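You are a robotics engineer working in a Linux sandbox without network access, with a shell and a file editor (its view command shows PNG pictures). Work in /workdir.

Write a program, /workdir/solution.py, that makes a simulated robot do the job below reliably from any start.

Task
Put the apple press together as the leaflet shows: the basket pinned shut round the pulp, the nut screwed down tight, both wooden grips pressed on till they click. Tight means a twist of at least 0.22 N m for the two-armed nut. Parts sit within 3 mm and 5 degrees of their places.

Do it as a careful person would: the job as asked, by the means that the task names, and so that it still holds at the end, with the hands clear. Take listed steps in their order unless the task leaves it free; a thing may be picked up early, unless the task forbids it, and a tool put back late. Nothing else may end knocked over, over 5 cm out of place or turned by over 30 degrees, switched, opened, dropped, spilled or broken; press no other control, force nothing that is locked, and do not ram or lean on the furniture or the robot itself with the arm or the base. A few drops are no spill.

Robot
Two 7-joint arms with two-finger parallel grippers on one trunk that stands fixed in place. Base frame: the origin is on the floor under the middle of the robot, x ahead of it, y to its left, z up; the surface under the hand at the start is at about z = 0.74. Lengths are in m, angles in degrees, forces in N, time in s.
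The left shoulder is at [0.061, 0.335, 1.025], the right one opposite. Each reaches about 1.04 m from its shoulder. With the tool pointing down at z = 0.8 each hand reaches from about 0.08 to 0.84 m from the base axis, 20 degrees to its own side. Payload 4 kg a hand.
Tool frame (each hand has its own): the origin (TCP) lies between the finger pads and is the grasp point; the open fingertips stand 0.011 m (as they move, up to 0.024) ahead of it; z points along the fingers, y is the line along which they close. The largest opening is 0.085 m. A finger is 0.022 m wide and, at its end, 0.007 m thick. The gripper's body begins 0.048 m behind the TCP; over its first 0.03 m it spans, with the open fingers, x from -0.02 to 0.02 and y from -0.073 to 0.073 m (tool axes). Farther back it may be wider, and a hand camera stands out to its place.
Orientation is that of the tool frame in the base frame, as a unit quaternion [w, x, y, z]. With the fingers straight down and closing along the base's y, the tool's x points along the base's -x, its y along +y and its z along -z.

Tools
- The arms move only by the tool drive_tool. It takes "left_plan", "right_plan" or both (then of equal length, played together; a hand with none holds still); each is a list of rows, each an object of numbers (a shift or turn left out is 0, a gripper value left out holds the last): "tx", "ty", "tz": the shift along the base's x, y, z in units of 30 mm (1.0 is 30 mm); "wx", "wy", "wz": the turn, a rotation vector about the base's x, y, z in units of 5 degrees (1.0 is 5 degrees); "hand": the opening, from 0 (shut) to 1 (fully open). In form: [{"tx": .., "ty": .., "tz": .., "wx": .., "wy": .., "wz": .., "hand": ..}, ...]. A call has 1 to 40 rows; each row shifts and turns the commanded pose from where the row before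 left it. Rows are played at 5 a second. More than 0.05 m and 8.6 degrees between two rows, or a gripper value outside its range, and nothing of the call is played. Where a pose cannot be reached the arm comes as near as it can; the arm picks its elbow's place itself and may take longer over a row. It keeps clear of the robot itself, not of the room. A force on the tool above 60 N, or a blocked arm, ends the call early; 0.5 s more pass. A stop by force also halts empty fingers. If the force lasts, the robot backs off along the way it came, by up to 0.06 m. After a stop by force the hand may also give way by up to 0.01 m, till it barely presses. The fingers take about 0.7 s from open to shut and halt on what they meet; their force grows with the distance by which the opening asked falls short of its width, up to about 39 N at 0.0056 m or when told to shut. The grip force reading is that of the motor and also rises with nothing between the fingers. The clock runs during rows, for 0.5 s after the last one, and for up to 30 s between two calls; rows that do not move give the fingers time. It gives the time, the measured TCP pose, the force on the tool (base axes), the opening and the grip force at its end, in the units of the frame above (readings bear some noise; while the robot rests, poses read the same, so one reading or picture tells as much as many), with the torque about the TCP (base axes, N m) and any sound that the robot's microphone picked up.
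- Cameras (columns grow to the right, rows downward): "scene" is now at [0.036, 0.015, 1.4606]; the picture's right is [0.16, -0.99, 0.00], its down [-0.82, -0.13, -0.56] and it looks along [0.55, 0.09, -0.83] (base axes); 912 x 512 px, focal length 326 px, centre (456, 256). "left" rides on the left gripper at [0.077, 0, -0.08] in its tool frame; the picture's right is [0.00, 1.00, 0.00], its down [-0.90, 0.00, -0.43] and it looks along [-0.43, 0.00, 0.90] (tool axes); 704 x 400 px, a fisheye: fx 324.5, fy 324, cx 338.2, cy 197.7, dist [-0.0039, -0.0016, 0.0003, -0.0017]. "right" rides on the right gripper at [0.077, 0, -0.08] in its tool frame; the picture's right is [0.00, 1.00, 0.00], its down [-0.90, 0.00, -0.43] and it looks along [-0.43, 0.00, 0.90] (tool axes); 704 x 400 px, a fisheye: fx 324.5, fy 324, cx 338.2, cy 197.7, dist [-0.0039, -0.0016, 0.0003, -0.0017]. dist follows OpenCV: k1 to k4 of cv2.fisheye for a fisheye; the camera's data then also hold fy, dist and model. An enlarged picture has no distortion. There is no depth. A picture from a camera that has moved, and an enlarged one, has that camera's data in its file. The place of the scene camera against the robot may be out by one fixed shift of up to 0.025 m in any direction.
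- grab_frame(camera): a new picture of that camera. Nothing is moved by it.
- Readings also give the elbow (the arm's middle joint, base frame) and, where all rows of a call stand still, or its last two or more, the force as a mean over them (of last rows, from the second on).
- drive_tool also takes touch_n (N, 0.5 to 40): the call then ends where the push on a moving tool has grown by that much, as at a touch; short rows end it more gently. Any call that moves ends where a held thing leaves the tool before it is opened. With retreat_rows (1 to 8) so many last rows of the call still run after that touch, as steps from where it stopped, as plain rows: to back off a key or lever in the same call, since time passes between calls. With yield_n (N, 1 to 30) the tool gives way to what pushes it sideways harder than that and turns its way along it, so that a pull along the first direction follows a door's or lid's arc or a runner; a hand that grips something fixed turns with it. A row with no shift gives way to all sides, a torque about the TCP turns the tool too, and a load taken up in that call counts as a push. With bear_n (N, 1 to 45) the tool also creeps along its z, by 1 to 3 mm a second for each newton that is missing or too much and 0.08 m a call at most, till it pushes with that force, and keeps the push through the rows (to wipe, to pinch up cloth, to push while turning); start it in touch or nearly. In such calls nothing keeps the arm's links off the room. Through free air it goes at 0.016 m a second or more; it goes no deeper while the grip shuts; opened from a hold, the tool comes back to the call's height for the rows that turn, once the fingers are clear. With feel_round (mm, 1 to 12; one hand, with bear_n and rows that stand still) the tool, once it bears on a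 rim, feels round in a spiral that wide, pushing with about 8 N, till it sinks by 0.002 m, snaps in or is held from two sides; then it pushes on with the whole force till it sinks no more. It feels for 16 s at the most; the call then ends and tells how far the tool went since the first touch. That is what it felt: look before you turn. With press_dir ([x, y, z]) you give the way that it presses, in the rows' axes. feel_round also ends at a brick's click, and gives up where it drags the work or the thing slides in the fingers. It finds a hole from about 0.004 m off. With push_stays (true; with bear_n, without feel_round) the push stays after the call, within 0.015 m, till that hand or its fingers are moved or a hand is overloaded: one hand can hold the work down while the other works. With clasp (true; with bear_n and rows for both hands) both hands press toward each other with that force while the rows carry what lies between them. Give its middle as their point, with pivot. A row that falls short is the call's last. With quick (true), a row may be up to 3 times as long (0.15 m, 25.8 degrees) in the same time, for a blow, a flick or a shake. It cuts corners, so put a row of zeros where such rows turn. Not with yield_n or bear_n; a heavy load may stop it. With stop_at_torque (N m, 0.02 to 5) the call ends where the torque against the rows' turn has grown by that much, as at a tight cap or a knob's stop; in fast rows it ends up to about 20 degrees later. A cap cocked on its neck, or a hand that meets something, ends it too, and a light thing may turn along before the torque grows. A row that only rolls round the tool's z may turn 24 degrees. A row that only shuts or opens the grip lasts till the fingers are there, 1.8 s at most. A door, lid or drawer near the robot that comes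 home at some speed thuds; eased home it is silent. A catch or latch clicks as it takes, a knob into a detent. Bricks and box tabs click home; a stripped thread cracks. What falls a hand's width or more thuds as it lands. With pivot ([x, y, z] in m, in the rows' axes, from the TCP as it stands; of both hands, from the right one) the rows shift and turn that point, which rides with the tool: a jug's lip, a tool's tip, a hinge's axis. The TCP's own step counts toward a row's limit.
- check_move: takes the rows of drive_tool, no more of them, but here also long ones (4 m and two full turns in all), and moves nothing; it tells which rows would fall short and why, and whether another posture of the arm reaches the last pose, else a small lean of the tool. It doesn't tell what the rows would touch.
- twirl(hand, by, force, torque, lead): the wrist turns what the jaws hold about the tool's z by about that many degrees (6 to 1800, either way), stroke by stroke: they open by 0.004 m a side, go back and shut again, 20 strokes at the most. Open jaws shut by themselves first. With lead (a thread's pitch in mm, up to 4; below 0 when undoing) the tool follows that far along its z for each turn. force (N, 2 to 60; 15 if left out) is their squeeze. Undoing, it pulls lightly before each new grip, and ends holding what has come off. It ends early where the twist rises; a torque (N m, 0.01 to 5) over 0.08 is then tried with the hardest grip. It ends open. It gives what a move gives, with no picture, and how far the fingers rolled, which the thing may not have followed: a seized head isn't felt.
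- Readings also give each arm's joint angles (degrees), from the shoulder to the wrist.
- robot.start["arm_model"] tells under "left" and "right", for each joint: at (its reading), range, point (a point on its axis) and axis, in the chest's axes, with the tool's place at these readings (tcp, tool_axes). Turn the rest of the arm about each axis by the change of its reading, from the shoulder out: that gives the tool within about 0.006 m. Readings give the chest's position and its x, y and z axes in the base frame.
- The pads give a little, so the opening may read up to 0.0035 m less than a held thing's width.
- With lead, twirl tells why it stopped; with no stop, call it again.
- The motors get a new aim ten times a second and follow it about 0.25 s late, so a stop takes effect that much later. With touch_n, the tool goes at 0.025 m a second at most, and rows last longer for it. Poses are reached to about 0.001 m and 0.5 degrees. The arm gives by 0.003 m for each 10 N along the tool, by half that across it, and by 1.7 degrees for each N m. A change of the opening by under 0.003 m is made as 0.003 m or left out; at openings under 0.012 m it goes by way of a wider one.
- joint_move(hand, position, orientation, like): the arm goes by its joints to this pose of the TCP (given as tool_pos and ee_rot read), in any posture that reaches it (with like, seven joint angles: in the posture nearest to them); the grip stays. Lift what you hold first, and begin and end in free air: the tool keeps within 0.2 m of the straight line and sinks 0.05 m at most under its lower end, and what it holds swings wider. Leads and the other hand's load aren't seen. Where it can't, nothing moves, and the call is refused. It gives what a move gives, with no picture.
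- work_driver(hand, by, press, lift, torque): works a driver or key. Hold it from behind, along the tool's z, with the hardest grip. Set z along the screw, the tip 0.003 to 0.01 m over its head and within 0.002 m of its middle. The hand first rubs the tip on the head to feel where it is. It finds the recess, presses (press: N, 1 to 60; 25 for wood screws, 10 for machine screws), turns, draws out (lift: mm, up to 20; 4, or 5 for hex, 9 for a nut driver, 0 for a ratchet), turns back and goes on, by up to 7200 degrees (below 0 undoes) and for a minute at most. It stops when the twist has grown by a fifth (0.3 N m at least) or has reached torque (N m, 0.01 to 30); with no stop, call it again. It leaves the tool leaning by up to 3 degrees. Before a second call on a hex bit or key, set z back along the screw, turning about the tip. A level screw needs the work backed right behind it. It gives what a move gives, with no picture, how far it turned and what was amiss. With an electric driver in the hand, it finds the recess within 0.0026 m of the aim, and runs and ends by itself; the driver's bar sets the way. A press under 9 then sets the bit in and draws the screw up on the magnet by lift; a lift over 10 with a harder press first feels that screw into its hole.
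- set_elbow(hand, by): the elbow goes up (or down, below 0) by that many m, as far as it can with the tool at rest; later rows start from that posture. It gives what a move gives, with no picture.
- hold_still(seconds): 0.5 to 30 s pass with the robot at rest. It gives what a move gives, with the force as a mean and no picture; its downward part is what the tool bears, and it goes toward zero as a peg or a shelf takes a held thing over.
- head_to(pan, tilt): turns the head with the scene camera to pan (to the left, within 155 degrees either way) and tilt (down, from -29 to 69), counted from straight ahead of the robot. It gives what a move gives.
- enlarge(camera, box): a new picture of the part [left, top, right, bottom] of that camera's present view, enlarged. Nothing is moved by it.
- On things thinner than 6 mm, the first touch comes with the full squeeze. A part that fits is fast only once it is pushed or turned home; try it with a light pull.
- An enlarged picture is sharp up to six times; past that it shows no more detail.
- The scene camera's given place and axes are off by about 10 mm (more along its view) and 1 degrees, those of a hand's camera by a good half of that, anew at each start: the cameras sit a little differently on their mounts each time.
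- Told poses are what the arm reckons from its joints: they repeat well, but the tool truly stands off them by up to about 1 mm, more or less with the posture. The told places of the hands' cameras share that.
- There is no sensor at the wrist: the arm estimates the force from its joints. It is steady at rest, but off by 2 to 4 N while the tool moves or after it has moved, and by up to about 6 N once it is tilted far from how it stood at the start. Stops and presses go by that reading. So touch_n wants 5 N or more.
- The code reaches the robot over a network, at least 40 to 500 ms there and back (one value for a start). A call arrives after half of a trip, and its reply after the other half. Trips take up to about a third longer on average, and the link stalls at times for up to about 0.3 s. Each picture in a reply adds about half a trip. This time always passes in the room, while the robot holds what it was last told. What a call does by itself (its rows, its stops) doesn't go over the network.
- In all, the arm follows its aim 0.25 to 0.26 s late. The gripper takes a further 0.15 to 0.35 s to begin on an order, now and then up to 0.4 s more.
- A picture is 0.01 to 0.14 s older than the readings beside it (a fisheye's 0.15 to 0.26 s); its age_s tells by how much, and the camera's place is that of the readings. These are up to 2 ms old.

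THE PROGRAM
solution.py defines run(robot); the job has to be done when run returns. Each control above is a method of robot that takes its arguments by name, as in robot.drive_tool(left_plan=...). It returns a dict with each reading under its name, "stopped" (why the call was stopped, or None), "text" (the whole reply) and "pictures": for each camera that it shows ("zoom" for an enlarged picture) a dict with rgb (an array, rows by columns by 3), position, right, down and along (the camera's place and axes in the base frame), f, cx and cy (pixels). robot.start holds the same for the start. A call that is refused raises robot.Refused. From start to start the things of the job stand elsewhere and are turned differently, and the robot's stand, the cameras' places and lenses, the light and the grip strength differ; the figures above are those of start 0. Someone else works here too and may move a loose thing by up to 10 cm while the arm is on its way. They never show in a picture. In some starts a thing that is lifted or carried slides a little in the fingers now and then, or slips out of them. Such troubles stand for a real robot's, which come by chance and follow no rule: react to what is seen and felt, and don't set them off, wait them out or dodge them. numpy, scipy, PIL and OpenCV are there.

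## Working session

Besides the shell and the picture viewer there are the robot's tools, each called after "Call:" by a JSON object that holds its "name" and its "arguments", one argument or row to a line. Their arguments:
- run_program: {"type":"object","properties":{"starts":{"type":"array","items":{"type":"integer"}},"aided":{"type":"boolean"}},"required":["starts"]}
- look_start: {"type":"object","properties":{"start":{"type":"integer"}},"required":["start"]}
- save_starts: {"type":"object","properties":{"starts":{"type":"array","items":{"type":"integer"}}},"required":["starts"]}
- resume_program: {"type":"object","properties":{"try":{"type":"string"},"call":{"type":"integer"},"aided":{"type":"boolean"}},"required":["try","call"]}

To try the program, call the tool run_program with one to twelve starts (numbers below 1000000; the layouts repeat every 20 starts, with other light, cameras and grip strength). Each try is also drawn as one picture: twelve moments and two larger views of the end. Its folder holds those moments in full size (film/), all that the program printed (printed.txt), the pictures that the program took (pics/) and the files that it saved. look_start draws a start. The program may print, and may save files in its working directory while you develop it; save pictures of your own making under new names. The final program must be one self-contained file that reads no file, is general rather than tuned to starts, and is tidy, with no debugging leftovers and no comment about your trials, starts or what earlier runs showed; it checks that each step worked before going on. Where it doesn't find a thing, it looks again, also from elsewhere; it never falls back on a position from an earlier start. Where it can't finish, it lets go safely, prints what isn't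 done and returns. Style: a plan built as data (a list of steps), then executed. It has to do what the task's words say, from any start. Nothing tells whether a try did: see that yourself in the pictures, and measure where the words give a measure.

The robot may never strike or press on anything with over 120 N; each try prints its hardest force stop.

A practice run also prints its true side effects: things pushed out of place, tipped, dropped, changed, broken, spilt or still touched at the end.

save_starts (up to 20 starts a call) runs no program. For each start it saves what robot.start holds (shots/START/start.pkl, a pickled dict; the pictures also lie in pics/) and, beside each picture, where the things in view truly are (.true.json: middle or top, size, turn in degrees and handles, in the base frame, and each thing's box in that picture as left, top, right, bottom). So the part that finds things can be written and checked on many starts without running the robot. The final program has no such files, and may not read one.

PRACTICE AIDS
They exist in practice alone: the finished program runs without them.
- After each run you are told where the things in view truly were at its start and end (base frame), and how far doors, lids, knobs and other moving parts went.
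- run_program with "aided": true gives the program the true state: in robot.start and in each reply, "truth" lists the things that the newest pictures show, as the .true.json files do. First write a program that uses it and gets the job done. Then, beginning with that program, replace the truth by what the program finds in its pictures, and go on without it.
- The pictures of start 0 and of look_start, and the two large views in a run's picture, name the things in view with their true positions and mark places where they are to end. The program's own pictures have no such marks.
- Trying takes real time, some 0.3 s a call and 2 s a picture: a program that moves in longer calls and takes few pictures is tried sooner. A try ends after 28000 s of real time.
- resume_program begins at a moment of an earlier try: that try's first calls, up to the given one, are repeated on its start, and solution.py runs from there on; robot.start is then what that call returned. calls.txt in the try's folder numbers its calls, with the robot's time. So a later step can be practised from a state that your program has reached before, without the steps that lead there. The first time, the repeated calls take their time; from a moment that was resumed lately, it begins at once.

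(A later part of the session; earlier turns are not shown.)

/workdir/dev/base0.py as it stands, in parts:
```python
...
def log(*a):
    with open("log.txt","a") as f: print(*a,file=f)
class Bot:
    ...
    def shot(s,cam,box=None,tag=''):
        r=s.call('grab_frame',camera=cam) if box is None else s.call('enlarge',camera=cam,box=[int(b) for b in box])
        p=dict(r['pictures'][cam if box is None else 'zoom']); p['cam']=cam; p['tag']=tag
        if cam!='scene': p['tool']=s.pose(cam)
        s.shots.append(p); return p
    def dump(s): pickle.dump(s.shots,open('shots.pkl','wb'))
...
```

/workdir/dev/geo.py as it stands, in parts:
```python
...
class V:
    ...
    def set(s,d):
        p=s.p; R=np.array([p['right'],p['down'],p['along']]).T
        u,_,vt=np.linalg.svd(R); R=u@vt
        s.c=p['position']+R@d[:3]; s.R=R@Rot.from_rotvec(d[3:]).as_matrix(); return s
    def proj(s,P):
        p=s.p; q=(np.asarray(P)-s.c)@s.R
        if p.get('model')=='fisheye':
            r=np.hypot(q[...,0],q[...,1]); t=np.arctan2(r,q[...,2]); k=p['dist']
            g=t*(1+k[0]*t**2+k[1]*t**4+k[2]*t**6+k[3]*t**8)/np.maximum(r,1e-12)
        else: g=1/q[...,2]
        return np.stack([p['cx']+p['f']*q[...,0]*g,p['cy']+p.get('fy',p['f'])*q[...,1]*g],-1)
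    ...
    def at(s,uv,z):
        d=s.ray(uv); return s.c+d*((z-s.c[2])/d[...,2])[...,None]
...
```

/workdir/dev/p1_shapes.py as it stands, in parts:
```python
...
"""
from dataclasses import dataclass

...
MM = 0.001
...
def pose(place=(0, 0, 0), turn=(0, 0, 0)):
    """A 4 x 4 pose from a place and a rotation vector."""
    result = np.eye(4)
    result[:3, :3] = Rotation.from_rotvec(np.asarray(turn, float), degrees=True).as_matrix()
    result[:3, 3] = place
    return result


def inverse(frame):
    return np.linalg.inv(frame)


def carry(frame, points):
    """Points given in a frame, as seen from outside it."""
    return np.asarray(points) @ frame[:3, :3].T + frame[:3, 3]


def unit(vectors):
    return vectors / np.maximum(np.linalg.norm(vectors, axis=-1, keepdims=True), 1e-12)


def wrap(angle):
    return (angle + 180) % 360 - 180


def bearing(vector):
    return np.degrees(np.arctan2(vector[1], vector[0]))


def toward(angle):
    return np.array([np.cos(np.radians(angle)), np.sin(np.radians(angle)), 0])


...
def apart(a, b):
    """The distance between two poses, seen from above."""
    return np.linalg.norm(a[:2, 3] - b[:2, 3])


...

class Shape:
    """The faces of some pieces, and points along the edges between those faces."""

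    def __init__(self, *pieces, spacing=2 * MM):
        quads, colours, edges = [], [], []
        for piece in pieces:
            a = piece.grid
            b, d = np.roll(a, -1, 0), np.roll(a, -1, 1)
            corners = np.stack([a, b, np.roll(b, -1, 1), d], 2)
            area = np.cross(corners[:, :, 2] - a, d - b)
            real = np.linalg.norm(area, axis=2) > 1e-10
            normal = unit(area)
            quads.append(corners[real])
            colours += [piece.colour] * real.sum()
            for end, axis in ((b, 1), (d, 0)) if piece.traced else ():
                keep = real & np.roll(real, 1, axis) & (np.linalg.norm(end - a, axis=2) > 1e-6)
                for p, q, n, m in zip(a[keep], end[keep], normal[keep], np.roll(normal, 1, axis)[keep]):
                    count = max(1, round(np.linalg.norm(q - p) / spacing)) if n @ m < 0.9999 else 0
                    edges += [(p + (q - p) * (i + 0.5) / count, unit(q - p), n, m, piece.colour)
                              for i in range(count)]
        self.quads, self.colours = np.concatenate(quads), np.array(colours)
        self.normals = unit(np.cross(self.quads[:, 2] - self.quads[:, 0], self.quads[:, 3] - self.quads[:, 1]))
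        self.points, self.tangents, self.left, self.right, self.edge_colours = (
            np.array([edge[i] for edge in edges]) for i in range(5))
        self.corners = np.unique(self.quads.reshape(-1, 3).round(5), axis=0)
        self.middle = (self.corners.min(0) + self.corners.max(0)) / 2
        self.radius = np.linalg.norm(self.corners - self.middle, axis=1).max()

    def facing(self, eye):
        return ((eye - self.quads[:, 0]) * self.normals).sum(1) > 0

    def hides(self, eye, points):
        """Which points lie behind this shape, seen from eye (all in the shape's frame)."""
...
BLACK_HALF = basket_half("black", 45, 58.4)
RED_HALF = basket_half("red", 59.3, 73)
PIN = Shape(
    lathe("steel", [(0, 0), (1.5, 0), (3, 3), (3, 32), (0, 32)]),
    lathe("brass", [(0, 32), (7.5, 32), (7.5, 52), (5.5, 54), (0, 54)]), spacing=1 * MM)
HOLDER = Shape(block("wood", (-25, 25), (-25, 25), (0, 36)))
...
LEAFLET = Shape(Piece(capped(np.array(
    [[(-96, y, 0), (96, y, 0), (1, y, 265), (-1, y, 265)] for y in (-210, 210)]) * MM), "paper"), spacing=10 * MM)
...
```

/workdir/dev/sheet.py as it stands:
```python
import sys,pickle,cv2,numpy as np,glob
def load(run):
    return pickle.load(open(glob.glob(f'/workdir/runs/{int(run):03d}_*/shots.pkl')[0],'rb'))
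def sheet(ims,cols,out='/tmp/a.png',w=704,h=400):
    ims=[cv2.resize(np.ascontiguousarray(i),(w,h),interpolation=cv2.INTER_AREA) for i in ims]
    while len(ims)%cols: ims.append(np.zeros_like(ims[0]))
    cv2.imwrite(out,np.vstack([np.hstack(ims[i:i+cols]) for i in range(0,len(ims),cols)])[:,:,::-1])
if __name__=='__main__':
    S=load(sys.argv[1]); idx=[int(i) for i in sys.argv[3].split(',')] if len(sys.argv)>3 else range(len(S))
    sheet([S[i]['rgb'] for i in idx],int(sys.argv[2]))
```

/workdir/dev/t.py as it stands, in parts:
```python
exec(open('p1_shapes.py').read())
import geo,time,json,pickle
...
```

View /tmp/a.png

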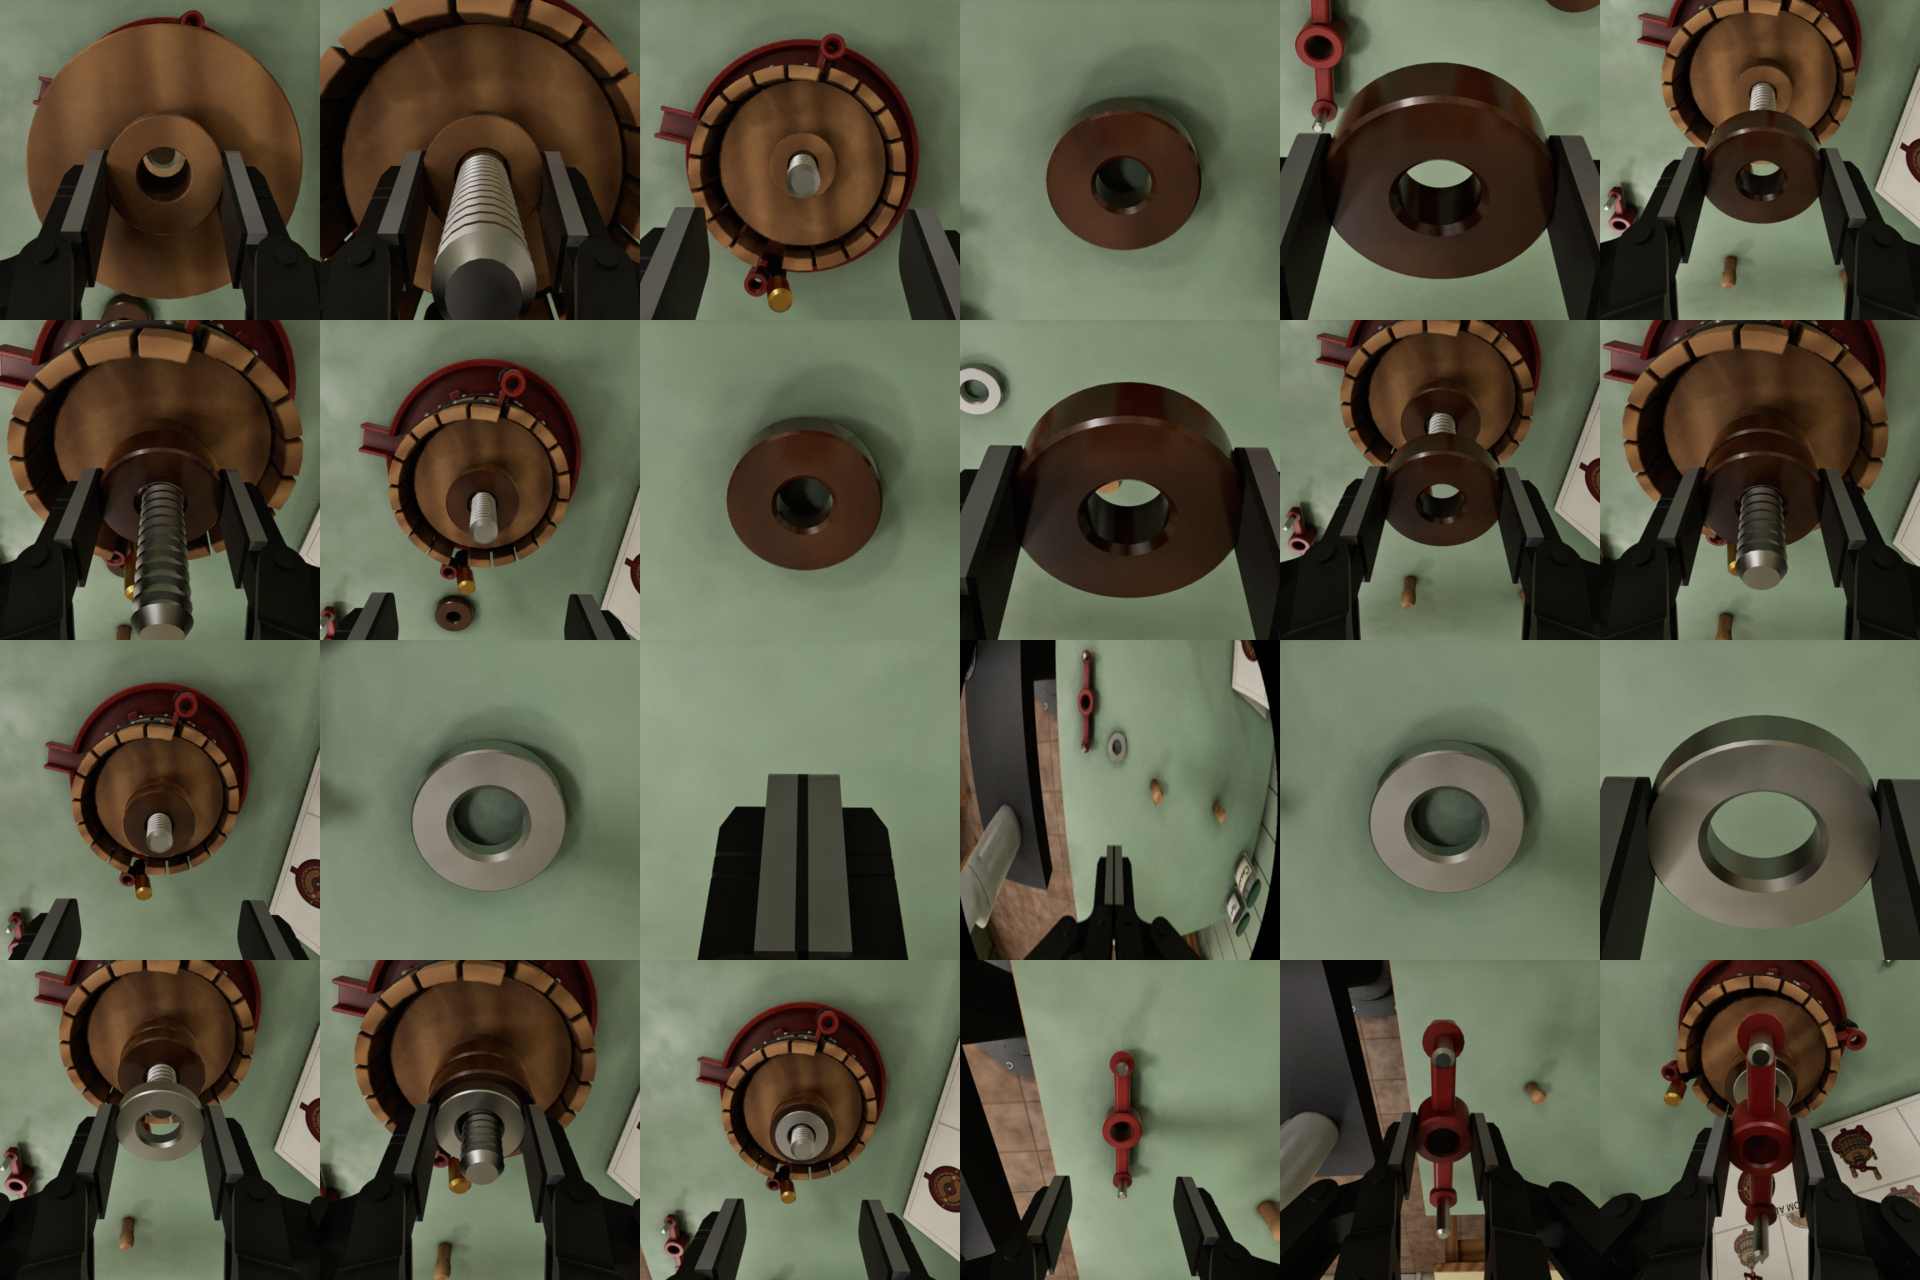

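View /tmp/b.png

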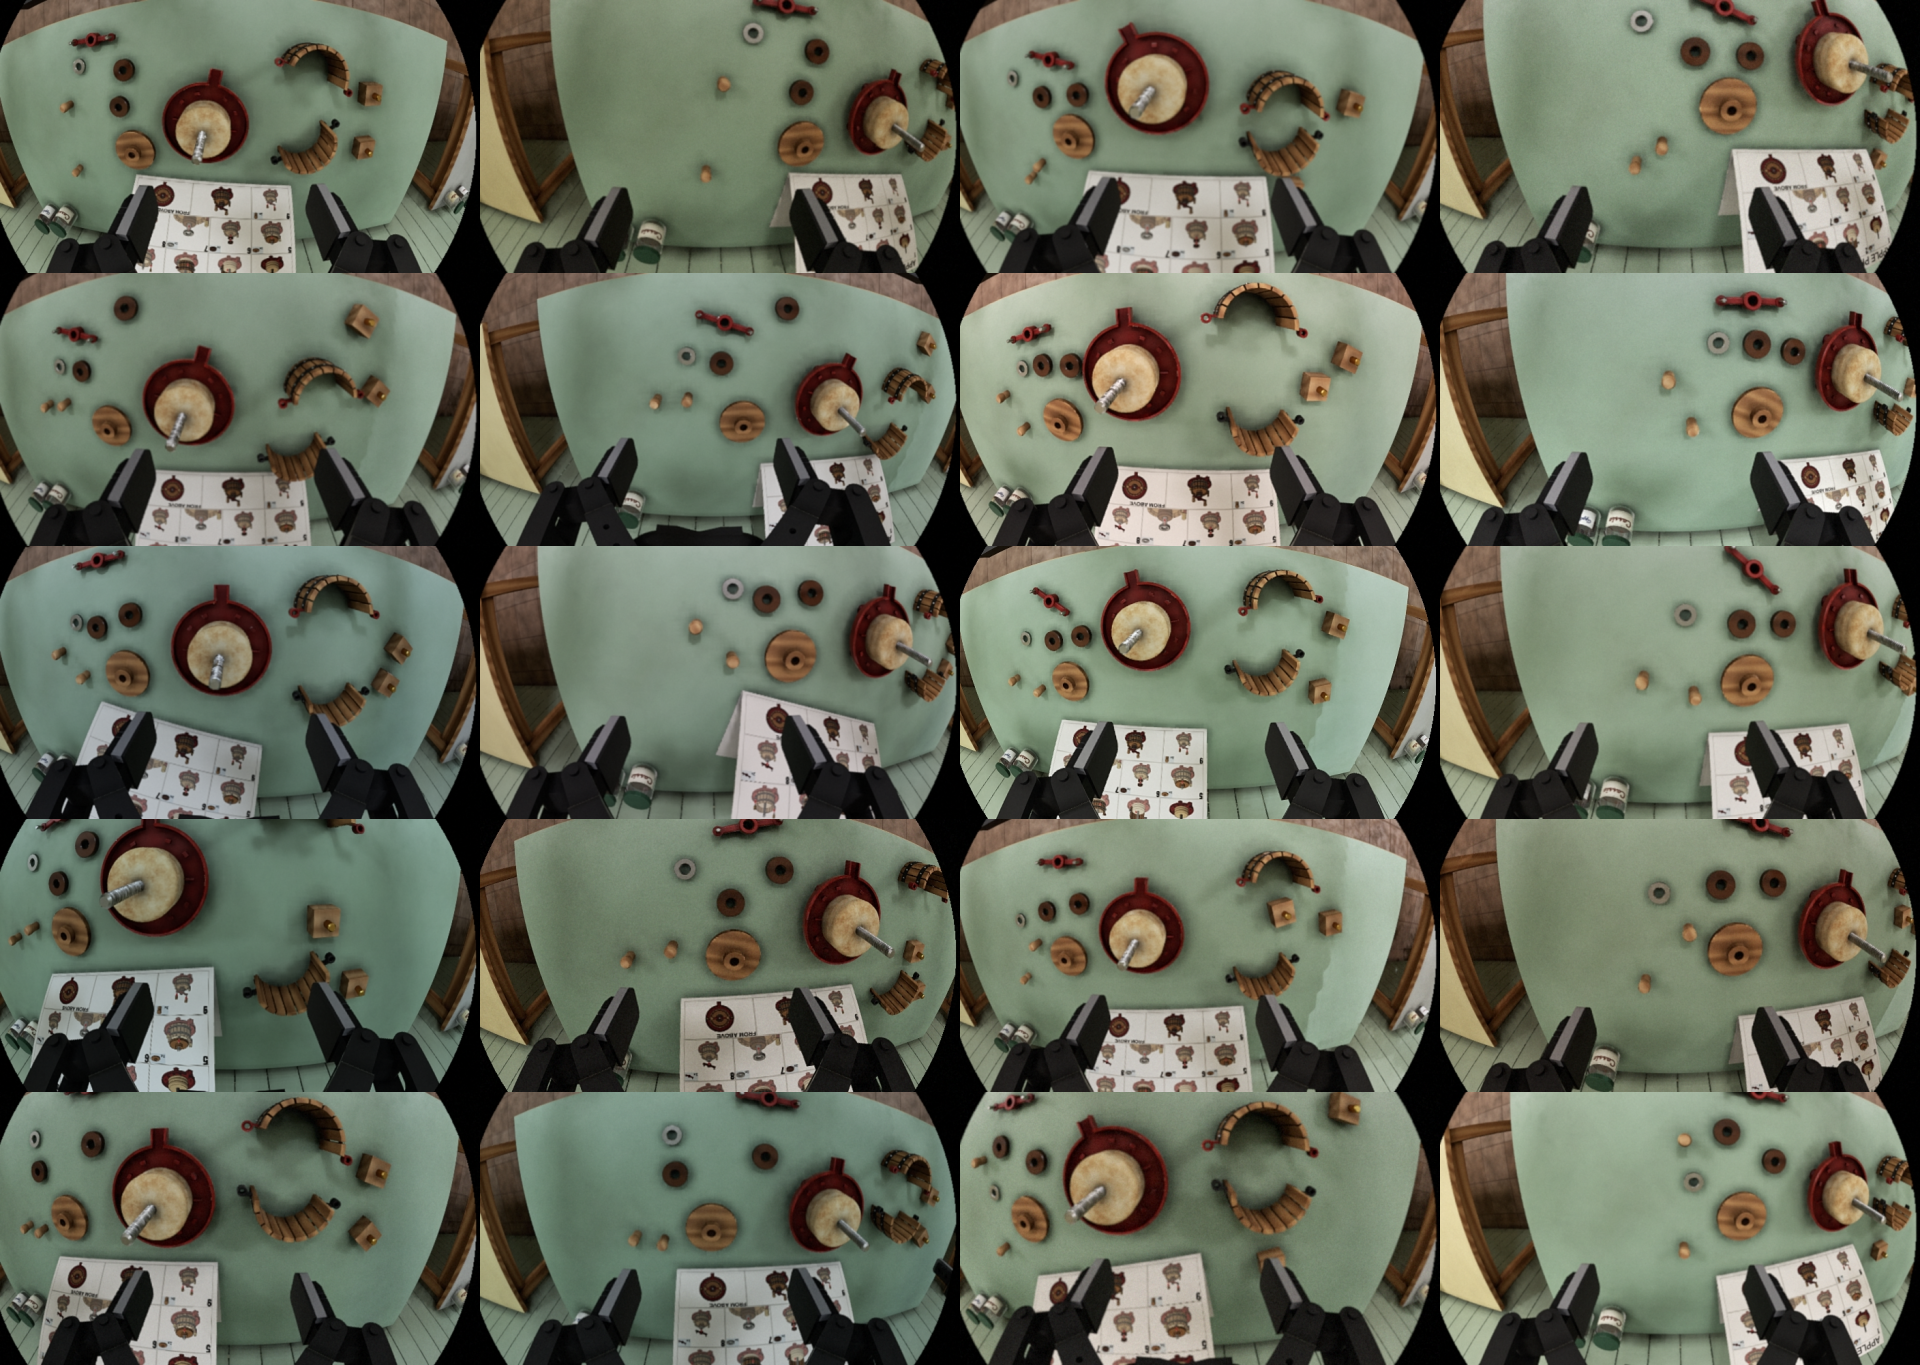

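```bash
cd /workdir/dev; cat > tr.py <<'EOF'
# truth helpers (development only)
import json,pickle,numpy as np
def truth_frame(t):
    n=t['name']; c=np.array([*t['centre'][:2],t['foot_top_z'][0]]); y=t['yaw']
    if 'pan' in n: return 'PAN',pose(c+.0131*toward(y+90),Z*(y-90))
    if 'half' in n: return ('BLACK_HALF' if 'black' in n else 'RED_HALF'),pose(c-.028*toward(y+90),Z*(y+90))
    for k,s in (('holder','HOLDER'),('brass','PIN'),('disc','DISC'),('spacer','SPACER'),('washer','WASHER'),('nut','NUT'),('grip','GRIP'),('leaflet','LEAFLET')):
        if k in n: return s,pose(c,Z*(y+90*(s=='LEAFLET')))
    return None,None
def start_truth(i):
    T={}
    for cam in ('scene','left','right'):
        for t in json.load(open(f'/workdir/shots/{i}/pics/000_{cam}.true.json'))['things']: T[(t['name'],tuple(t['centre']))]=t
    return [truth_frame(t) for t in T.values() if truth_frame(t)[0]]
def start_of(i): return pickle.load(open(f'/workdir/shots/{i}/start.pkl','rb'))
EOF
cat > t1.py <<'EOF'
exec(open('p1_shapes.py').read()); exec(open('tr.py').read())
from geo import V,load,sheet
import collections
np.set_printoptions(precision=2,suppress=True,linewidth=200)
names=['table','wood','red','brown','black','steel','brass','pulp','paper']
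def render(v,things):
    im=np.full(v.rgb.shape[:2],255,np.uint8); Q=[]
    for s,T in things:
        f=s.facing(carry(inverse(T),v.c)); q=carry(T,s.quads[f]); Q+=list(zip(-np.linalg.norm(q.mean(1)-v.c,axis=1),v.proj(q),s.colours[f]))
    for _,uv,c in sorted(Q,key=lambda x:x[0]): cv2.fillConvexPoly(im,(uv*16).astype(np.int32),names.index(c),shift=4)
    return im
D=collections.defaultdict(list); tabs=[]
for i in range(20):
    s=start_of(i); th=[(globals()[k],T) for k,T in start_truth(i)]
    for cam in ('left','right'):
        v=V(s['pictures'][cam]); rgb=v.rgb.astype(np.float32)
        g=(rgb[...,1]>1.08*rgb[...,0])&(rgb[...,1]>50); tab=np.median(rgb[g],0); tabs.append(tab)
        bal=cv2.GaussianBlur(rgb,(0,0),.8)*(np.array([120,150,120])/tab)+6
        F=np.stack([np.log(bal[...,0]/bal[...,1]),np.log(bal[...,2]/bal[...,1]),np.log(bal.mean(2)/136)],-1)
        uu,vv=np.meshgrid(np.arange(704),np.arange(400)); ok=(vv<230)&(abs(uu-338)<260)
        for sh,T in th:
            if sh is LEAFLET: continue
            m=render(v,[(sh,T)]); M=(m<255).astype(np.float32)
            if (M*ok).sum()<.7*M.sum() or M.sum()<30: continue
            fg=np.clip((F[...,0]+.2)/.15,0,1).astype(np.float32); k=cv2.GaussianBlur(M,(0,0),1)-cv2.GaussianBlur(M,(0,0),4)
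            best=max((float((np.roll(k,(dy,dx),(0,1))*fg).sum()),dy,dx) for dy in range(-10,11,2) for dx in range(-10,11,2))
            m=np.roll(m,best[1:],(0,1)); nm=[k for k,x in globals().items() if x is sh and k.isupper()][0]
            for c in np.unique(m)[:-1]:
                e=cv2.erode((m==c).astype(np.uint8),np.ones((3,3)))>0
                if (e&ok).sum()>3: D[nm,names[c]].append(F[e&ok][::max(1,(e&ok).sum()//100)])
        P=v.at(np.stack([uu,vv],-1),.74); on=(P[...,0]>.3)&(P[...,0]<.63)&(abs(P[...,1])<.5)&ok&(F[...,0]<-.1)
        D['','table'].append(F[on][::100])
print(np.array(tabs).astype(int).T)
for k,x in sorted(D.items(),key=lambda k:k[0][::-1]):
    x=np.concatenate(x); print(k,len(x),*[np.percentile(x[:,j],[5,25,50,75,95]) for j in range(3)])
pickle.dump(dict(D),open('/tmp/D.pkl','wb'))
EOF
time python t1.py
```

```text
[[118 113 129 128 127 131 116 128 118 119 119 126 146 147 134 145 104 123 117 121 141 139 106 107  93 106 121 121 130 119 109 105 101  98 118 101 118 142 120 117]
 [137 128 154 141 144 148 136 160 135 138 135 142 159 167 151 163 127 139 137 145 162 155 120 125 118 122 137 137 146 132 129 127 122 122 143 120 133 160 143 139]
 [114 101 130 112 121 124 116 138 116 120 110 116 136 146 125 132 115 123 114 124 137 131  99 105 101 100 109 108 121 105 115 111 105 105 120 100 110 135 123 118]]
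('BLACK_HALF', 'black') 1163 [-0.19 -0.08  0.06  0.28  0.34] [-0.63 -0.54 -0.31 -0.17 -0.08] [-2.2  -1.61 -1.04 -0.6  -0.36]
('RED_HALF', 'black') 2402 [0.01 0.13 0.21 0.29 0.44] [-0.74 -0.58 -0.45 -0.36 -0.24] [-1.71 -1.33 -1.05 -0.77 -0.46]
('PIN', 'brass') 3414 [0.03 0.16 0.21 0.23 0.4 ] [-1.03 -0.47 -0.42 -0.39 -0.31] [-1.01 -0.41 -0.32 -0.24 -0.07]
('SPACER', 'brown') 8294 [0.   0.24 0.31 0.35 0.42] [-0.5  -0.43 -0.39 -0.34 -0.25] [-1.67 -1.14 -0.99 -0.89 -0.71]
('PAN', 'pulp') 3347 [-0.    0.04  0.07  0.11  0.17] [-0.44 -0.39 -0.35 -0.32 -0.27] [-0.6  -0.07  0.09  0.18  0.27]
('NUT', 'red') 3270 [0.18 0.63 0.78 0.88 1.09] [-0.32 -0.2  -0.14 -0.11 -0.07] [-2.09 -1.19 -0.87 -0.68 -0.49]
('PAN', 'red') 3338 [0.46 0.93 1.08 1.2  1.41] [-0.32 -0.24 -0.18 -0.13 -0.06] [-2.01 -1.67 -1.43 -1.14 -0.72]
('RED_HALF', 'red') 2790 [0.02 0.44 0.7  0.91 1.22] [-0.31 -0.24 -0.21 -0.18 -0.11] [-1.93 -1.19 -0.89 -0.69 -0.29]
('NUT', 'steel') 2046 [-0.14 -0.07  0.03  0.26  0.74] [-0.3  -0.25 -0.19 -0.15 -0.1 ] [-1.31 -0.93 -0.49 -0.15  0.15]
('PAN', 'steel') 3149 [-0.09 -0.07 -0.05 -0.02  0.05] [-0.33 -0.23 -0.13 -0.08 -0.05] [-0.82 -0.41 -0.13  0.13  0.39]
('PIN', 'steel') 507 [0.13 0.18 0.2  0.23 0.48] [-1.07 -0.48 -0.42 -0.4  -0.37] [-1.31 -0.74 -0.34 -0.19 -0.09]
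('WASHER', 'steel') 3833 [-0.13 -0.08 -0.06 -0.05 -0.04] [-0.22 -0.19 -0.17 -0.11 -0.08] [-0.45 -0.19 -0.11  0.01  0.2 ]
('', 'table') 29287 [-0.22 -0.21 -0.21 -0.2  -0.18] [-0.25 -0.22 -0.21 -0.19 -0.17] [-0.43 -0.09  0.01  0.08  0.16]
('BLACK_HALF', 'wood') 1027 [0.07 0.23 0.27 0.31 0.36] [-0.68 -0.58 -0.53 -0.47 -0.37] [-1.44 -0.99 -0.73 -0.5  -0.18]
('DISC', 'wood') 3470 [0.17 0.24 0.27 0.3  0.36] [-0.59 -0.51 -0.48 -0.46 -0.42] [-1.08 -0.58 -0.41 -0.28 -0.17]
('GRIP', 'wood') 4737 [0.02 0.12 0.16 0.2  0.24] [-0.49 -0.43 -0.4  -0.37 -0.32] [-0.79 -0.47 -0.21 -0.05  0.08]
('HOLDER', 'wood') 1368 [0.09 0.17 0.2  0.23 0.32] [-0.82 -0.51 -0.43 -0.39 -0.35] [-1.16 -0.72 -0.34 -0.17 -0.03]
('RED_HALF', 'wood') 2074 [-0.02  0.18  0.25  0.33  0.44] [-0.75 -0.61 -0.48 -0.4  -0.28] [-2.06 -1.53 -0.93 -0.36 -0.03]
real	0m20.706s
user	0m20.219s
sys	0m0.401s
```

```bash
cd /workdir/dev; python - <<'EOF'
s=open('p1_shapes.py').read()
s=s.replace('''        self.corners = np.unique(self.quads.reshape(-1, 3).round(5), axis=0)
        self.middle = (self.corners.min(0) + self.corners.max(0)) / 2
        self.radius = np.linalg.norm(self.corners - self.middle, axis=1).max()
''','''        self.cloud = cover(self.quads, 2 * spacing)
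        self.middle = (self.cloud.min(0) + self.cloud.max(0)) / 2
        self.radius = np.linalg.norm(self.cloud - self.middle, axis=1).max()
''')
s=s.replace('''class Shape:
    """The faces of some pieces, and points along the edges between those faces."""
''','''def cover(quads, spacing):
    """Points all over some faces."""
    points = []
    for a, b, c, d in quads:
        s, t = (np.linspace(0, 1, 2 + int(np.linalg.norm(side) / spacing))[:, None] for side in (b - a, d - a))
        points += [(1 - k) * (a + s * (b - a)) + k * (d + s * (c - d)) for k in t]
    points = np.concatenate(points)
    return points[np.unique(np.round(points / spacing), axis=0, return_index=True)[1]]


class Shape:
    """The faces of some pieces, points on those faces, and points along the edges between them."""
''')
open('p1_shapes.py','w').write(s)
EOF
cat > p2_vision.py <<'EOF'


# --------------------------------------------------------------------------------------- vision

# Middle and spread of log(red / green), log(blue / green) and log(brightness), in a picture
# that is balanced so that the table reads TABLE_RGB.
TABLE_RGB = np.array([120, 150, 120])
COLOURS = {
    "table": ((-0.21, -0.21, -0.2), (0.035, 0.06, 0.6)),
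    "wood": ((0.24, -0.5, -0.6), (0.1, 0.12, 0.6)),
    "brown": ((0.31, -0.38, -1.1), (0.12, 0.09, 0.3)),
    "red": ((0.95, -0.2, -1.1), (0.27, 0.12, 0.6)),
    "black": ((-0.06, -0.14, -1.8), (0.09, 0.1, 0.45)),
    "steel": ((-0.05, -0.15, -0.2), (0.04, 0.07, 0.5)),
    "brass": ((0.17, -1.15, -0.6), (0.16, 0.23, 0.6)),
    "paper": ((-0.04, -0.13, 0.25), (0.05, 0.07, 0.3)),
}


def table_colour(rgb):
    """The colour of the green table in a picture, or None where too little of it shows."""
    pixels = rgb[::4, ::4].reshape(-1, 3).astype(float)
    green = pixels[(pixels[:, 1] > 1.05 * pixels[:, [0, 2]].max(1)) & (pixels[:, 1] > 60)]
    return np.median(green, 0) if len(green) > 0.2 * len(pixels) else None


def sample(image, pixels):
    flat = pixels.reshape(-1, pixels.shape[-2], 2).astype(np.float32)
    values = cv2.remap(image, flat, None, cv2.INTER_LINEAR, borderMode=cv2.BORDER_REPLICATE)
    return values.reshape(pixels.shape[:-1] + image.shape[2:])


class View:
    """A picture with its camera. blockers lists (shape, pose) of what may stand in the way."""

    def __init__(self, picture, mount, table, blockers=()):
        self.lens, self.mount, self.blockers = picture, mount, list(blockers)
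        self.told = np.eye(4)
        self.told[:3] = np.column_stack([picture[key] for key in ("right", "down", "along", "position")])
        self.rgb = cv2.GaussianBlur((picture["rgb"] * TABLE_RGB / table + 6).astype(np.float32), (0, 0), 0.9)
        red, green, blue = np.moveaxis(self.rgb, 2, 0)
        self.features = np.log(np.stack([red / green, blue / green, (red + green + blue) / 408], 2))
        self.maps = {}

    @property
    def eye(self):
        return (self.told @ self.mount)[:3, 3]

    def project(self, points, change=np.eye(4)):
        lens, seen = self.lens, carry(inverse(self.told @ self.mount @ change), points)
        scale = 1 / np.maximum(seen[..., 2], 1e-3)
        if lens.get("model") == "fisheye":
            aside = np.maximum(np.hypot(seen[..., 0], seen[..., 1]), 1e-9)
            angle = np.minimum(np.arctan2(aside, seen[..., 2]), 1.3)
            scale = angle * np.polyval([*lens["dist"][::-1], 1], angle ** 2) / aside
        return seen[..., :2] * scale[..., None] * (lens["f"], lens.get("fy", lens["f"])) + (lens["cx"], lens["cy"])

    def shows(self, points):
        pixels = self.project(points)
        return ((pixels > 3) & (pixels < np.array(self.rgb.shape[1::-1]) - 4)).all(-1)

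    def likeness(self, colour):
        """How well each pixel agrees with a colour, from 0 to 1."""
        if colour not in self.maps:
            middle, spread = np.array(COLOURS[colour], np.float32)
            self.maps[colour] = 1 / (1 + ((((self.features - middle) / spread) ** 2).sum(2) / 7) ** 3)
        return self.maps[colour]


@dataclass
class Edges:
    """Points on the visible edges of a shape; rim marks those on its outline."""
    points: np.ndarray
    outward: np.ndarray
    colours: np.ndarray
    rim: np.ndarray


def visible_edges(view, shape, frame, most, blockers=()):
    eye = carry(inverse(frame), view.eye)
    rays = unit(eye - shape.points)
    left, right = (rays * shape.left).sum(1), (rays * shape.right).sum(1)
    rim = left * right < 0
    crease = (np.minimum(left, right) > 0.1) & ((shape.left * shape.right).sum(1) < 0.8)
    across = np.cross(shape.tangents, rays)
    chosen = np.flatnonzero((rim | crease) & (np.linalg.norm(across, axis=1) > 0.25))
    chosen = chosen[::1 + len(chosen) // most]
    chosen = chosen[~shape.hides(eye, shape.points[chosen])]
    for other, place in blockers:
        there = inverse(place) @ frame
        chosen = chosen[~other.hides(carry(there, eye), carry(there, shape.points[chosen]))]
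    across = unit(across[chosen])
    across *= np.sign((across * (shape.left + shape.right)[chosen]).sum(1) + 1e-9)[:, None]
    return Edges(shape.points[chosen], across, shape.edge_colours[chosen], rim[chosen])


def contrast(view, shape, frame, shifts, margin, blockers=()):
    """For each shift of a shape: how well its colours end, and the table begins, along its outline."""
    edges = visible_edges(view, shape, frame, 220, blockers)
    eye = carry(inverse(frame), view.eye)
    inside, outside = (edges.points + side * margin * edges.outward for side in (-1, 1))
    true = edges.rim & shape.hides(eye, 2 * inside - eye) & ~shape.hides(eye, 2 * outside - eye)
    scores, weights = [np.zeros(len(shifts))], [1e-6]
    for colour in np.unique(edges.colours[true]):
        group = np.flatnonzero(true & (edges.colours == colour))
        weights.append(np.sqrt(len(group)))
        image = view.likeness(colour) - view.likeness("table")
        inner, outer = (sample(image, view.project(carry(frame, side[group[::1 + len(group) // 36]]) + shifts[:, None]))
                        for side in (inside, outside))
        scores.append((inner - outer).mean(1) / 2)
    return np.average(scores, 0, weights)


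def grid(step, *reaches):
    """Shifts on a lattice that reaches so far along each of the given vectors."""
    counts = [round(np.linalg.norm(reach) / step) for reach in reaches]
    lattice = np.stack(np.meshgrid(*(np.arange(-n, n + 1) for n in counts)), -1).reshape(-1, len(reaches))
    return lattice @ unit(np.array(reaches)) * step


def search(view, shape, frames, shifts, margin, blockers=()):
    """The best places of a shape among all frames and shifts, as (score, pose), best first."""
    found = []
    for frame in frames:
        scores = contrast(view, shape, frame, shifts, margin, blockers)
        for _ in range(3):
            best = scores.argmax()
            found.append((scores[best], pose(shifts[best]) @ frame))
            scores[np.linalg.norm(shifts - shifts[best], axis=1) < shape.radius] = -1
    return sorted(found, key=lambda item: -item[0])


def match_edges(view, frame, edges, reach):
    """Looks across each edge for the picture's own. Gives pixels, normals, pixels a metre and strengths."""
    points = carry(frame, edges.points)
    pixels = view.project(points)
    normals = (view.project(carry(frame, edges.points + MM * edges.outward)) - pixels) / MM
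    scales = np.linalg.norm(normals, axis=1)
    normals = unit(normals)
    width = max(reach * np.median(scales), 1.5)
    steps = np.arange(-int(2 * width) - 8, int(2 * width) + 9) / 2
    line = pixels[:, None] + normals[:, None] * steps[:, None]
    rgb = sample(view.rgb, line)
    slope = np.linalg.norm(np.roll(rgb, -2, 1) - np.roll(rgb, 2, 1), axis=2)
    slope[:, :2] = slope[:, -2:] = 0
    strength = slope / (0.05 * rgb.mean(2) + 4)
    peak = (slope >= np.roll(slope, 1, 1)) & (slope >= np.roll(slope, -1, 1)) & (abs(steps) <= width)
    score = peak * strength ** 2 / (strength ** 2 + 1)
    for colour in np.unique(edges.colours):
        group = edges.colours == colour
        own = sample(view.likeness(colour) - 0.5 * view.likeness("table"), line[group])
        score[group] *= 0.6 + 0.25 * np.roll(own, 6, 1) - 0.15 * np.roll(own, -6, 1) * edges.rim[group, None]
    rows, best = np.arange(len(points)), (score * np.exp(-(steps / width) ** 2)).argmax(1).clip(1, len(steps) - 2)
    before, at, after = (slope[rows, best + i] for i in (-1, 0, 1))
    offsets = steps[best] + np.clip((before - after) / np.minimum(before - 2 * at + after, -1e-6), -1, 1) / 4
    return pixels + normals * offsets[:, None], normals, scales, score[rows, best] * view.shows(points)


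@dataclass
class Fit:
    """A pose, the share of the shape's edges that the pictures bear out, and the camera's correction."""
    frame: np.ndarray
    quality: float
    change: np.ndarray


def refine(views, shape, start, spread, axes=np.eye(4), reach=4 * MM, mount_spread=(0,) * 6):
    """Fits a shape's edges to pictures. spread: how far it may shift (mm) and turn about the given axes."""
    centre = axes.copy()
    centre[:3, 3] = carry(start, shape.middle)
    spreads = np.array([*spread, *mount_spread]) * np.tile([MM, MM, MM, 1, 1, 1], 2)
    free = np.eye(12)[spreads > 0] * spreads

    def unpack(values):
        v = values @ free
        return centre @ pose(v[:3], v[3:6]) @ inverse(centre) @ start, pose(v[6:9], v[9:])

    def misses(values):
        frame, change = unpack(values)
        return np.concatenate([((view.project(carry(frame, edges.points), change) - pixels) * normals).sum(1) / scales
                               for view, edges, (pixels, normals, scales, _) in matches])

    values = np.zeros(len(free))
    for width in np.repeat(np.geomspace(reach, 0.8 * MM, 5), 2):
        frame, change = unpack(values)
        matches = []
        for view in views:
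            moved = copy(view)
            moved.mount = view.mount @ change
            edges = visible_edges(moved, shape, frame, 700, view.blockers)
            if len(edges.points) < 8:
                return Fit(start, 0, np.eye(4))
            matches.append((view, edges, match_edges(moved, frame, edges, width)))
        scales, strengths = (np.concatenate([match[2][i] for match in matches]) for i in (2, 3))
        noise = np.maximum(width / 3, 0.6 / scales)
        slopes = np.array([misses(values + 1e-3 * step) - misses(values) for step in np.eye(len(free))]).T * 1e3
        for _ in range(3):
            miss = misses(values)
            weights = strengths / (noise ** 2 + miss ** 2) * 60 * len(views) / len(miss)
            values -= np.linalg.solve(slopes.T * weights @ slopes + np.eye(len(free)), slopes.T * weights @ miss + values)
    agreed = np.minimum(strengths / 0.4, 1) * (abs(misses(values)) < 0.4 * MM + 0.7 / scales)
    frame, change = unpack(values)
    return Fit(frame, agreed.mean(), change)
EOF
sed -i 's/^from dataclasses import dataclass/from copy import copy\nfrom dataclasses import dataclass/' p1_shapes.py
cat > lib.py <<'EOF'
import time,sys,os
for f in ('p1_shapes.py','p2_vision.py','tr.py'): exec(open('/workdir/dev/'+f).read())
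from sheet import load,sheet
np.set_printoptions(precision=2,suppress=True,linewidth=200)
def overlay(v,items,up=1):
    im=cv2.resize(v.lens['rgb'],None,fx=up,fy=up,interpolation=cv2.INTER_CUBIC)
    for s,T,*col in items:
        e=visible_edges(v,s,T,3000,v.blockers)
        for (x,y),r in zip(v.project(carry(T,e.points)),e.rim): cv2.circle(im,(int((x+.5)*up),int((y+.5)*up)),1,col[0] if col else (0,255,255) if r else (255,255,0),-1)
    return im
EOF
cat > t2.py <<'EOF'
exec(open('lib.py').read())
cfg={'PAN':(6,6,0.74),'BLACK_HALF':(4,6,.74),'RED_HALF':(4,6,.74),'PIN':(2.5,0,.744),'HOLDER':(4,15,.74),'DISC':(5,0,.74),'SPACER':(3,0,.74),'WASHER':(2.5,0,.74),'NUT':(3,6,.74),'GRIP':(3,0,.74),'LEAFLET':(10,4,.74)}
for i in map(int,sys.argv[1].split(',')):
    s=start_of(i); th=start_truth(i)
    V={c:View(s['pictures'][c],np.eye(4),table_colour(s['pictures'][c]['rgb'])) for c in ('left','right')}
    for k,(m,dy,z) in cfg.items():
        if len(sys.argv)>2 and k not in sys.argv[2]: continue
        sh=globals()[k]; t0=time.time(); left=k in 'PAN BLACK_HALF RED_HALF PIN HOLDER LEAFLET'; v=V['left' if left else 'right']
        c=[.5,.1] if k=='PAN' else [.79,.1] if k=='LEAFLET' else [.5,.38] if left else [.48,-.17]
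        yaws=range(-24,25,dy) if k=='LEAFLET' else range(0,{'HOLDER':90,'NUT':180}.get(k,360),dy) if dy else [0]
        r=.15 if k in('PAN','LEAFLET') else .2
        F=search(v,sh,[pose([*c,z],Z*y) for y in yaws],grid(m*MM*1.3,X*r,Y*r),m*MM); keep=[]
        for sc,T in F:
            if all(np.linalg.norm(carry(T,sh.middle)-carry(U,sh.middle))>sh.radius*.8 for _,U in keep): keep.append((sc,T))
        out=''
        for sc,T in keep[:3]:
            f=refine([v],sh,T,(10,10,0,0,0,10*(dy>0)),reach=max(4,m)*MM); U=min([U for kk,U in th if kk==k],key=lambda U:apart(U,f.frame))
            out+=f' | s {sc:.2f} q {f.quality:.2f} err {apart(U,f.frame)*1000:5.1f} {wrap(bearing(U[:3,0])-bearing(f.frame[:3,0]))*(dy>0):4.0f}'
        print(i,k.ljust(10),'%.1fs'%(time.time()-t0),out)
EOF
time python t2.py 0,1
```

```text
0 PAN        1.0s  | s 0.95 q 0.61 err   6.4    0 | s 0.22 q 0.23 err 146.1   81 | s 0.20 q 0.20 err 163.0   39
0 BLACK_HALF 3.6s  | s 0.65 q 0.60 err   6.1   -1 | s 0.58 q 0.56 err 141.6 -127 | s 0.34 q 0.28 err 114.3   85
0 RED_HALF   4.8s  | s 0.77 q 0.61 err   5.2   -0 | s 0.58 q 0.58 err 149.3  122 | s 0.29 q 0.28 err 214.7  -14
0 PIN        0.5s  | s 0.31 q 0.57 err  90.4   -0 | s 0.30 q 0.44 err  22.2   -0 | s 0.28 q 0.26 err 324.4   -0Traceback (most recent call last):
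  File "/workdir/dev/t2.py", line 17, in <module>
    f=refine([v],sh,T,(10,10,0,0,0,10*(dy>0)),reach=max(4,m)*MM); U=min([U for kk,U in th if kk==k],key=lambda U:apart(U,f.frame))
                                                                    ~~~^^^^^^^^^^^^^^^^^^^^^^^^^^^^^^^^^^^^^^^^^^^^^^^^^^^^^^^^^^^
ValueError: min() iterable argument is empty

real	0m11.816s
user	0m11.041s
sys	0m1.654s
```

```bash
cd /workdir/dev; python - <<'EOF'
s=open('tr.py').read()
s=s.replace("    return [truth_frame(t) for t in T.values() if truth_frame(t)[0]]","    L=[truth_frame(t) for t in T.values() if truth_frame(t)[0] not in (None,'HOLDER')]\n    return L+[('HOLDER',pose(-Z*.004)@U) for k,U in L if k=='PIN']")
open('tr.py','w').write(s)
EOF
time python t2.py 0,1,2
cat > t3.py <<'EOF'
exec(open('lib.py').read())
S=load(8); ims=[]
cols={'table':(0,110,0),'wood':(230,150,60),'brown':(110,40,120),'red':(255,0,0),'black':(60,60,255),'steel':(200,200,200),'brass':(255,255,0)}
P=[S[i] for i in (1,11,12,13,19,21,27,28,40,41,44,47)]+[start_of(i)['pictures']['left'] for i in (8,12,18)]
for p in P:
    t=table_colour(p['rgb']); print(t); v=View(p,np.eye(4),t if t is not None else np.array([118,137,114]))
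    ims+=[p['rgb'],np.clip(sum(v.likeness(c)[...,None]*np.array(k) for c,k in cols.items()),0,255).astype(np.uint8)]
sheet(ims,6,w=320,h=300)
EOF
python t3.py
```

```text
0 PAN        1.3s  | s 0.95 q 0.61 err   6.4    0 | s 0.22 q 0.23 err 146.1   81 | s 0.20 q 0.20 err 163.0   39
0 BLACK_HALF 4.8s  | s 0.65 q 0.60 err   6.1   -1 | s 0.58 q 0.56 err 141.6 -127 | s 0.34 q 0.28 err 114.3   85
0 RED_HALF   5.3s  | s 0.77 q 0.61 err   5.2   -0 | s 0.58 q 0.58 err 149.3  122 | s 0.29 q 0.28 err 214.7  -14
0 PIN        0.5s  | s 0.31 q 0.57 err  90.4   -0 | s 0.30 q 0.44 err  22.2   -0 | s 0.28 q 0.26 err 324.4   -0
0 HOLDER     0.6s  | s 0.83 q 0.95 err   6.5  -90 | s 0.77 q 0.95 err   7.0  -90 | s 0.46 q 0.45 err 126.3 -127
0 DISC       0.3s  | s 0.72 q 0.66 err   9.2   -0 | s 0.24 q 0.26 err  52.6   -0 | s 0.23 q 0.22 err 222.6   -0
0 SPACER     0.3s  | s 0.77 q 0.76 err   7.6   -0 | s 0.67 q 0.79 err   7.2   -0 | s 0.22 q 0.34 err 137.5   -0
0 WASHER     0.3s  | s 0.74 q 0.91 err   4.3   -0 | s 0.29 q 0.37 err 118.7   -0 | s 0.18 q 0.29 err 142.1   -0
0 NUT        4.4s  | s 0.35 q 0.46 err   4.7 -179 | s 0.20 q 0.26 err  82.3  -98 | s 0.20 q 0.18 err  50.0  -96
0 GRIP       0.2s  | s 0.85 q 0.77 err   4.5   -0 | s 0.53 q 0.54 err 151.8   -0 | s 0.48 q 0.43 err 187.7   -0
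[119. 136. 116.]
[113. 131. 109.]
[104. 120. 100.]
[135. 153. 134.]
None
[ 99. 116.  96.]
[116. 130. 105.]
[129. 144. 116.]
[118. 132. 108.]
[120. 134. 108.]
[121. 135. 108.]
[107. 121.  95.]
[104. 126. 115.]
[ 94. 118. 101.]
[119. 134. 111.]Traceback (most recent call last):
  File "/workdir/dev/t2.py", line 17, in <module>
    f=refine([v],sh,T,(10,10,0,0,0,10*(dy>0)),reach=max(4,m)*MM); U=min([U for kk,U in th if kk==k],key=lambda U:apart(U,f.frame))
                                                                    ~~~^^^^^^^^^^^^^^^^^^^^^^^^^^^^^^^^^^^^^^^^^^^^^^^^^^^^^^^^^^^
ValueError: min() iterable argument is empty

real	0m19.406s
user	0m17.833s
sys	0m2.747s
```

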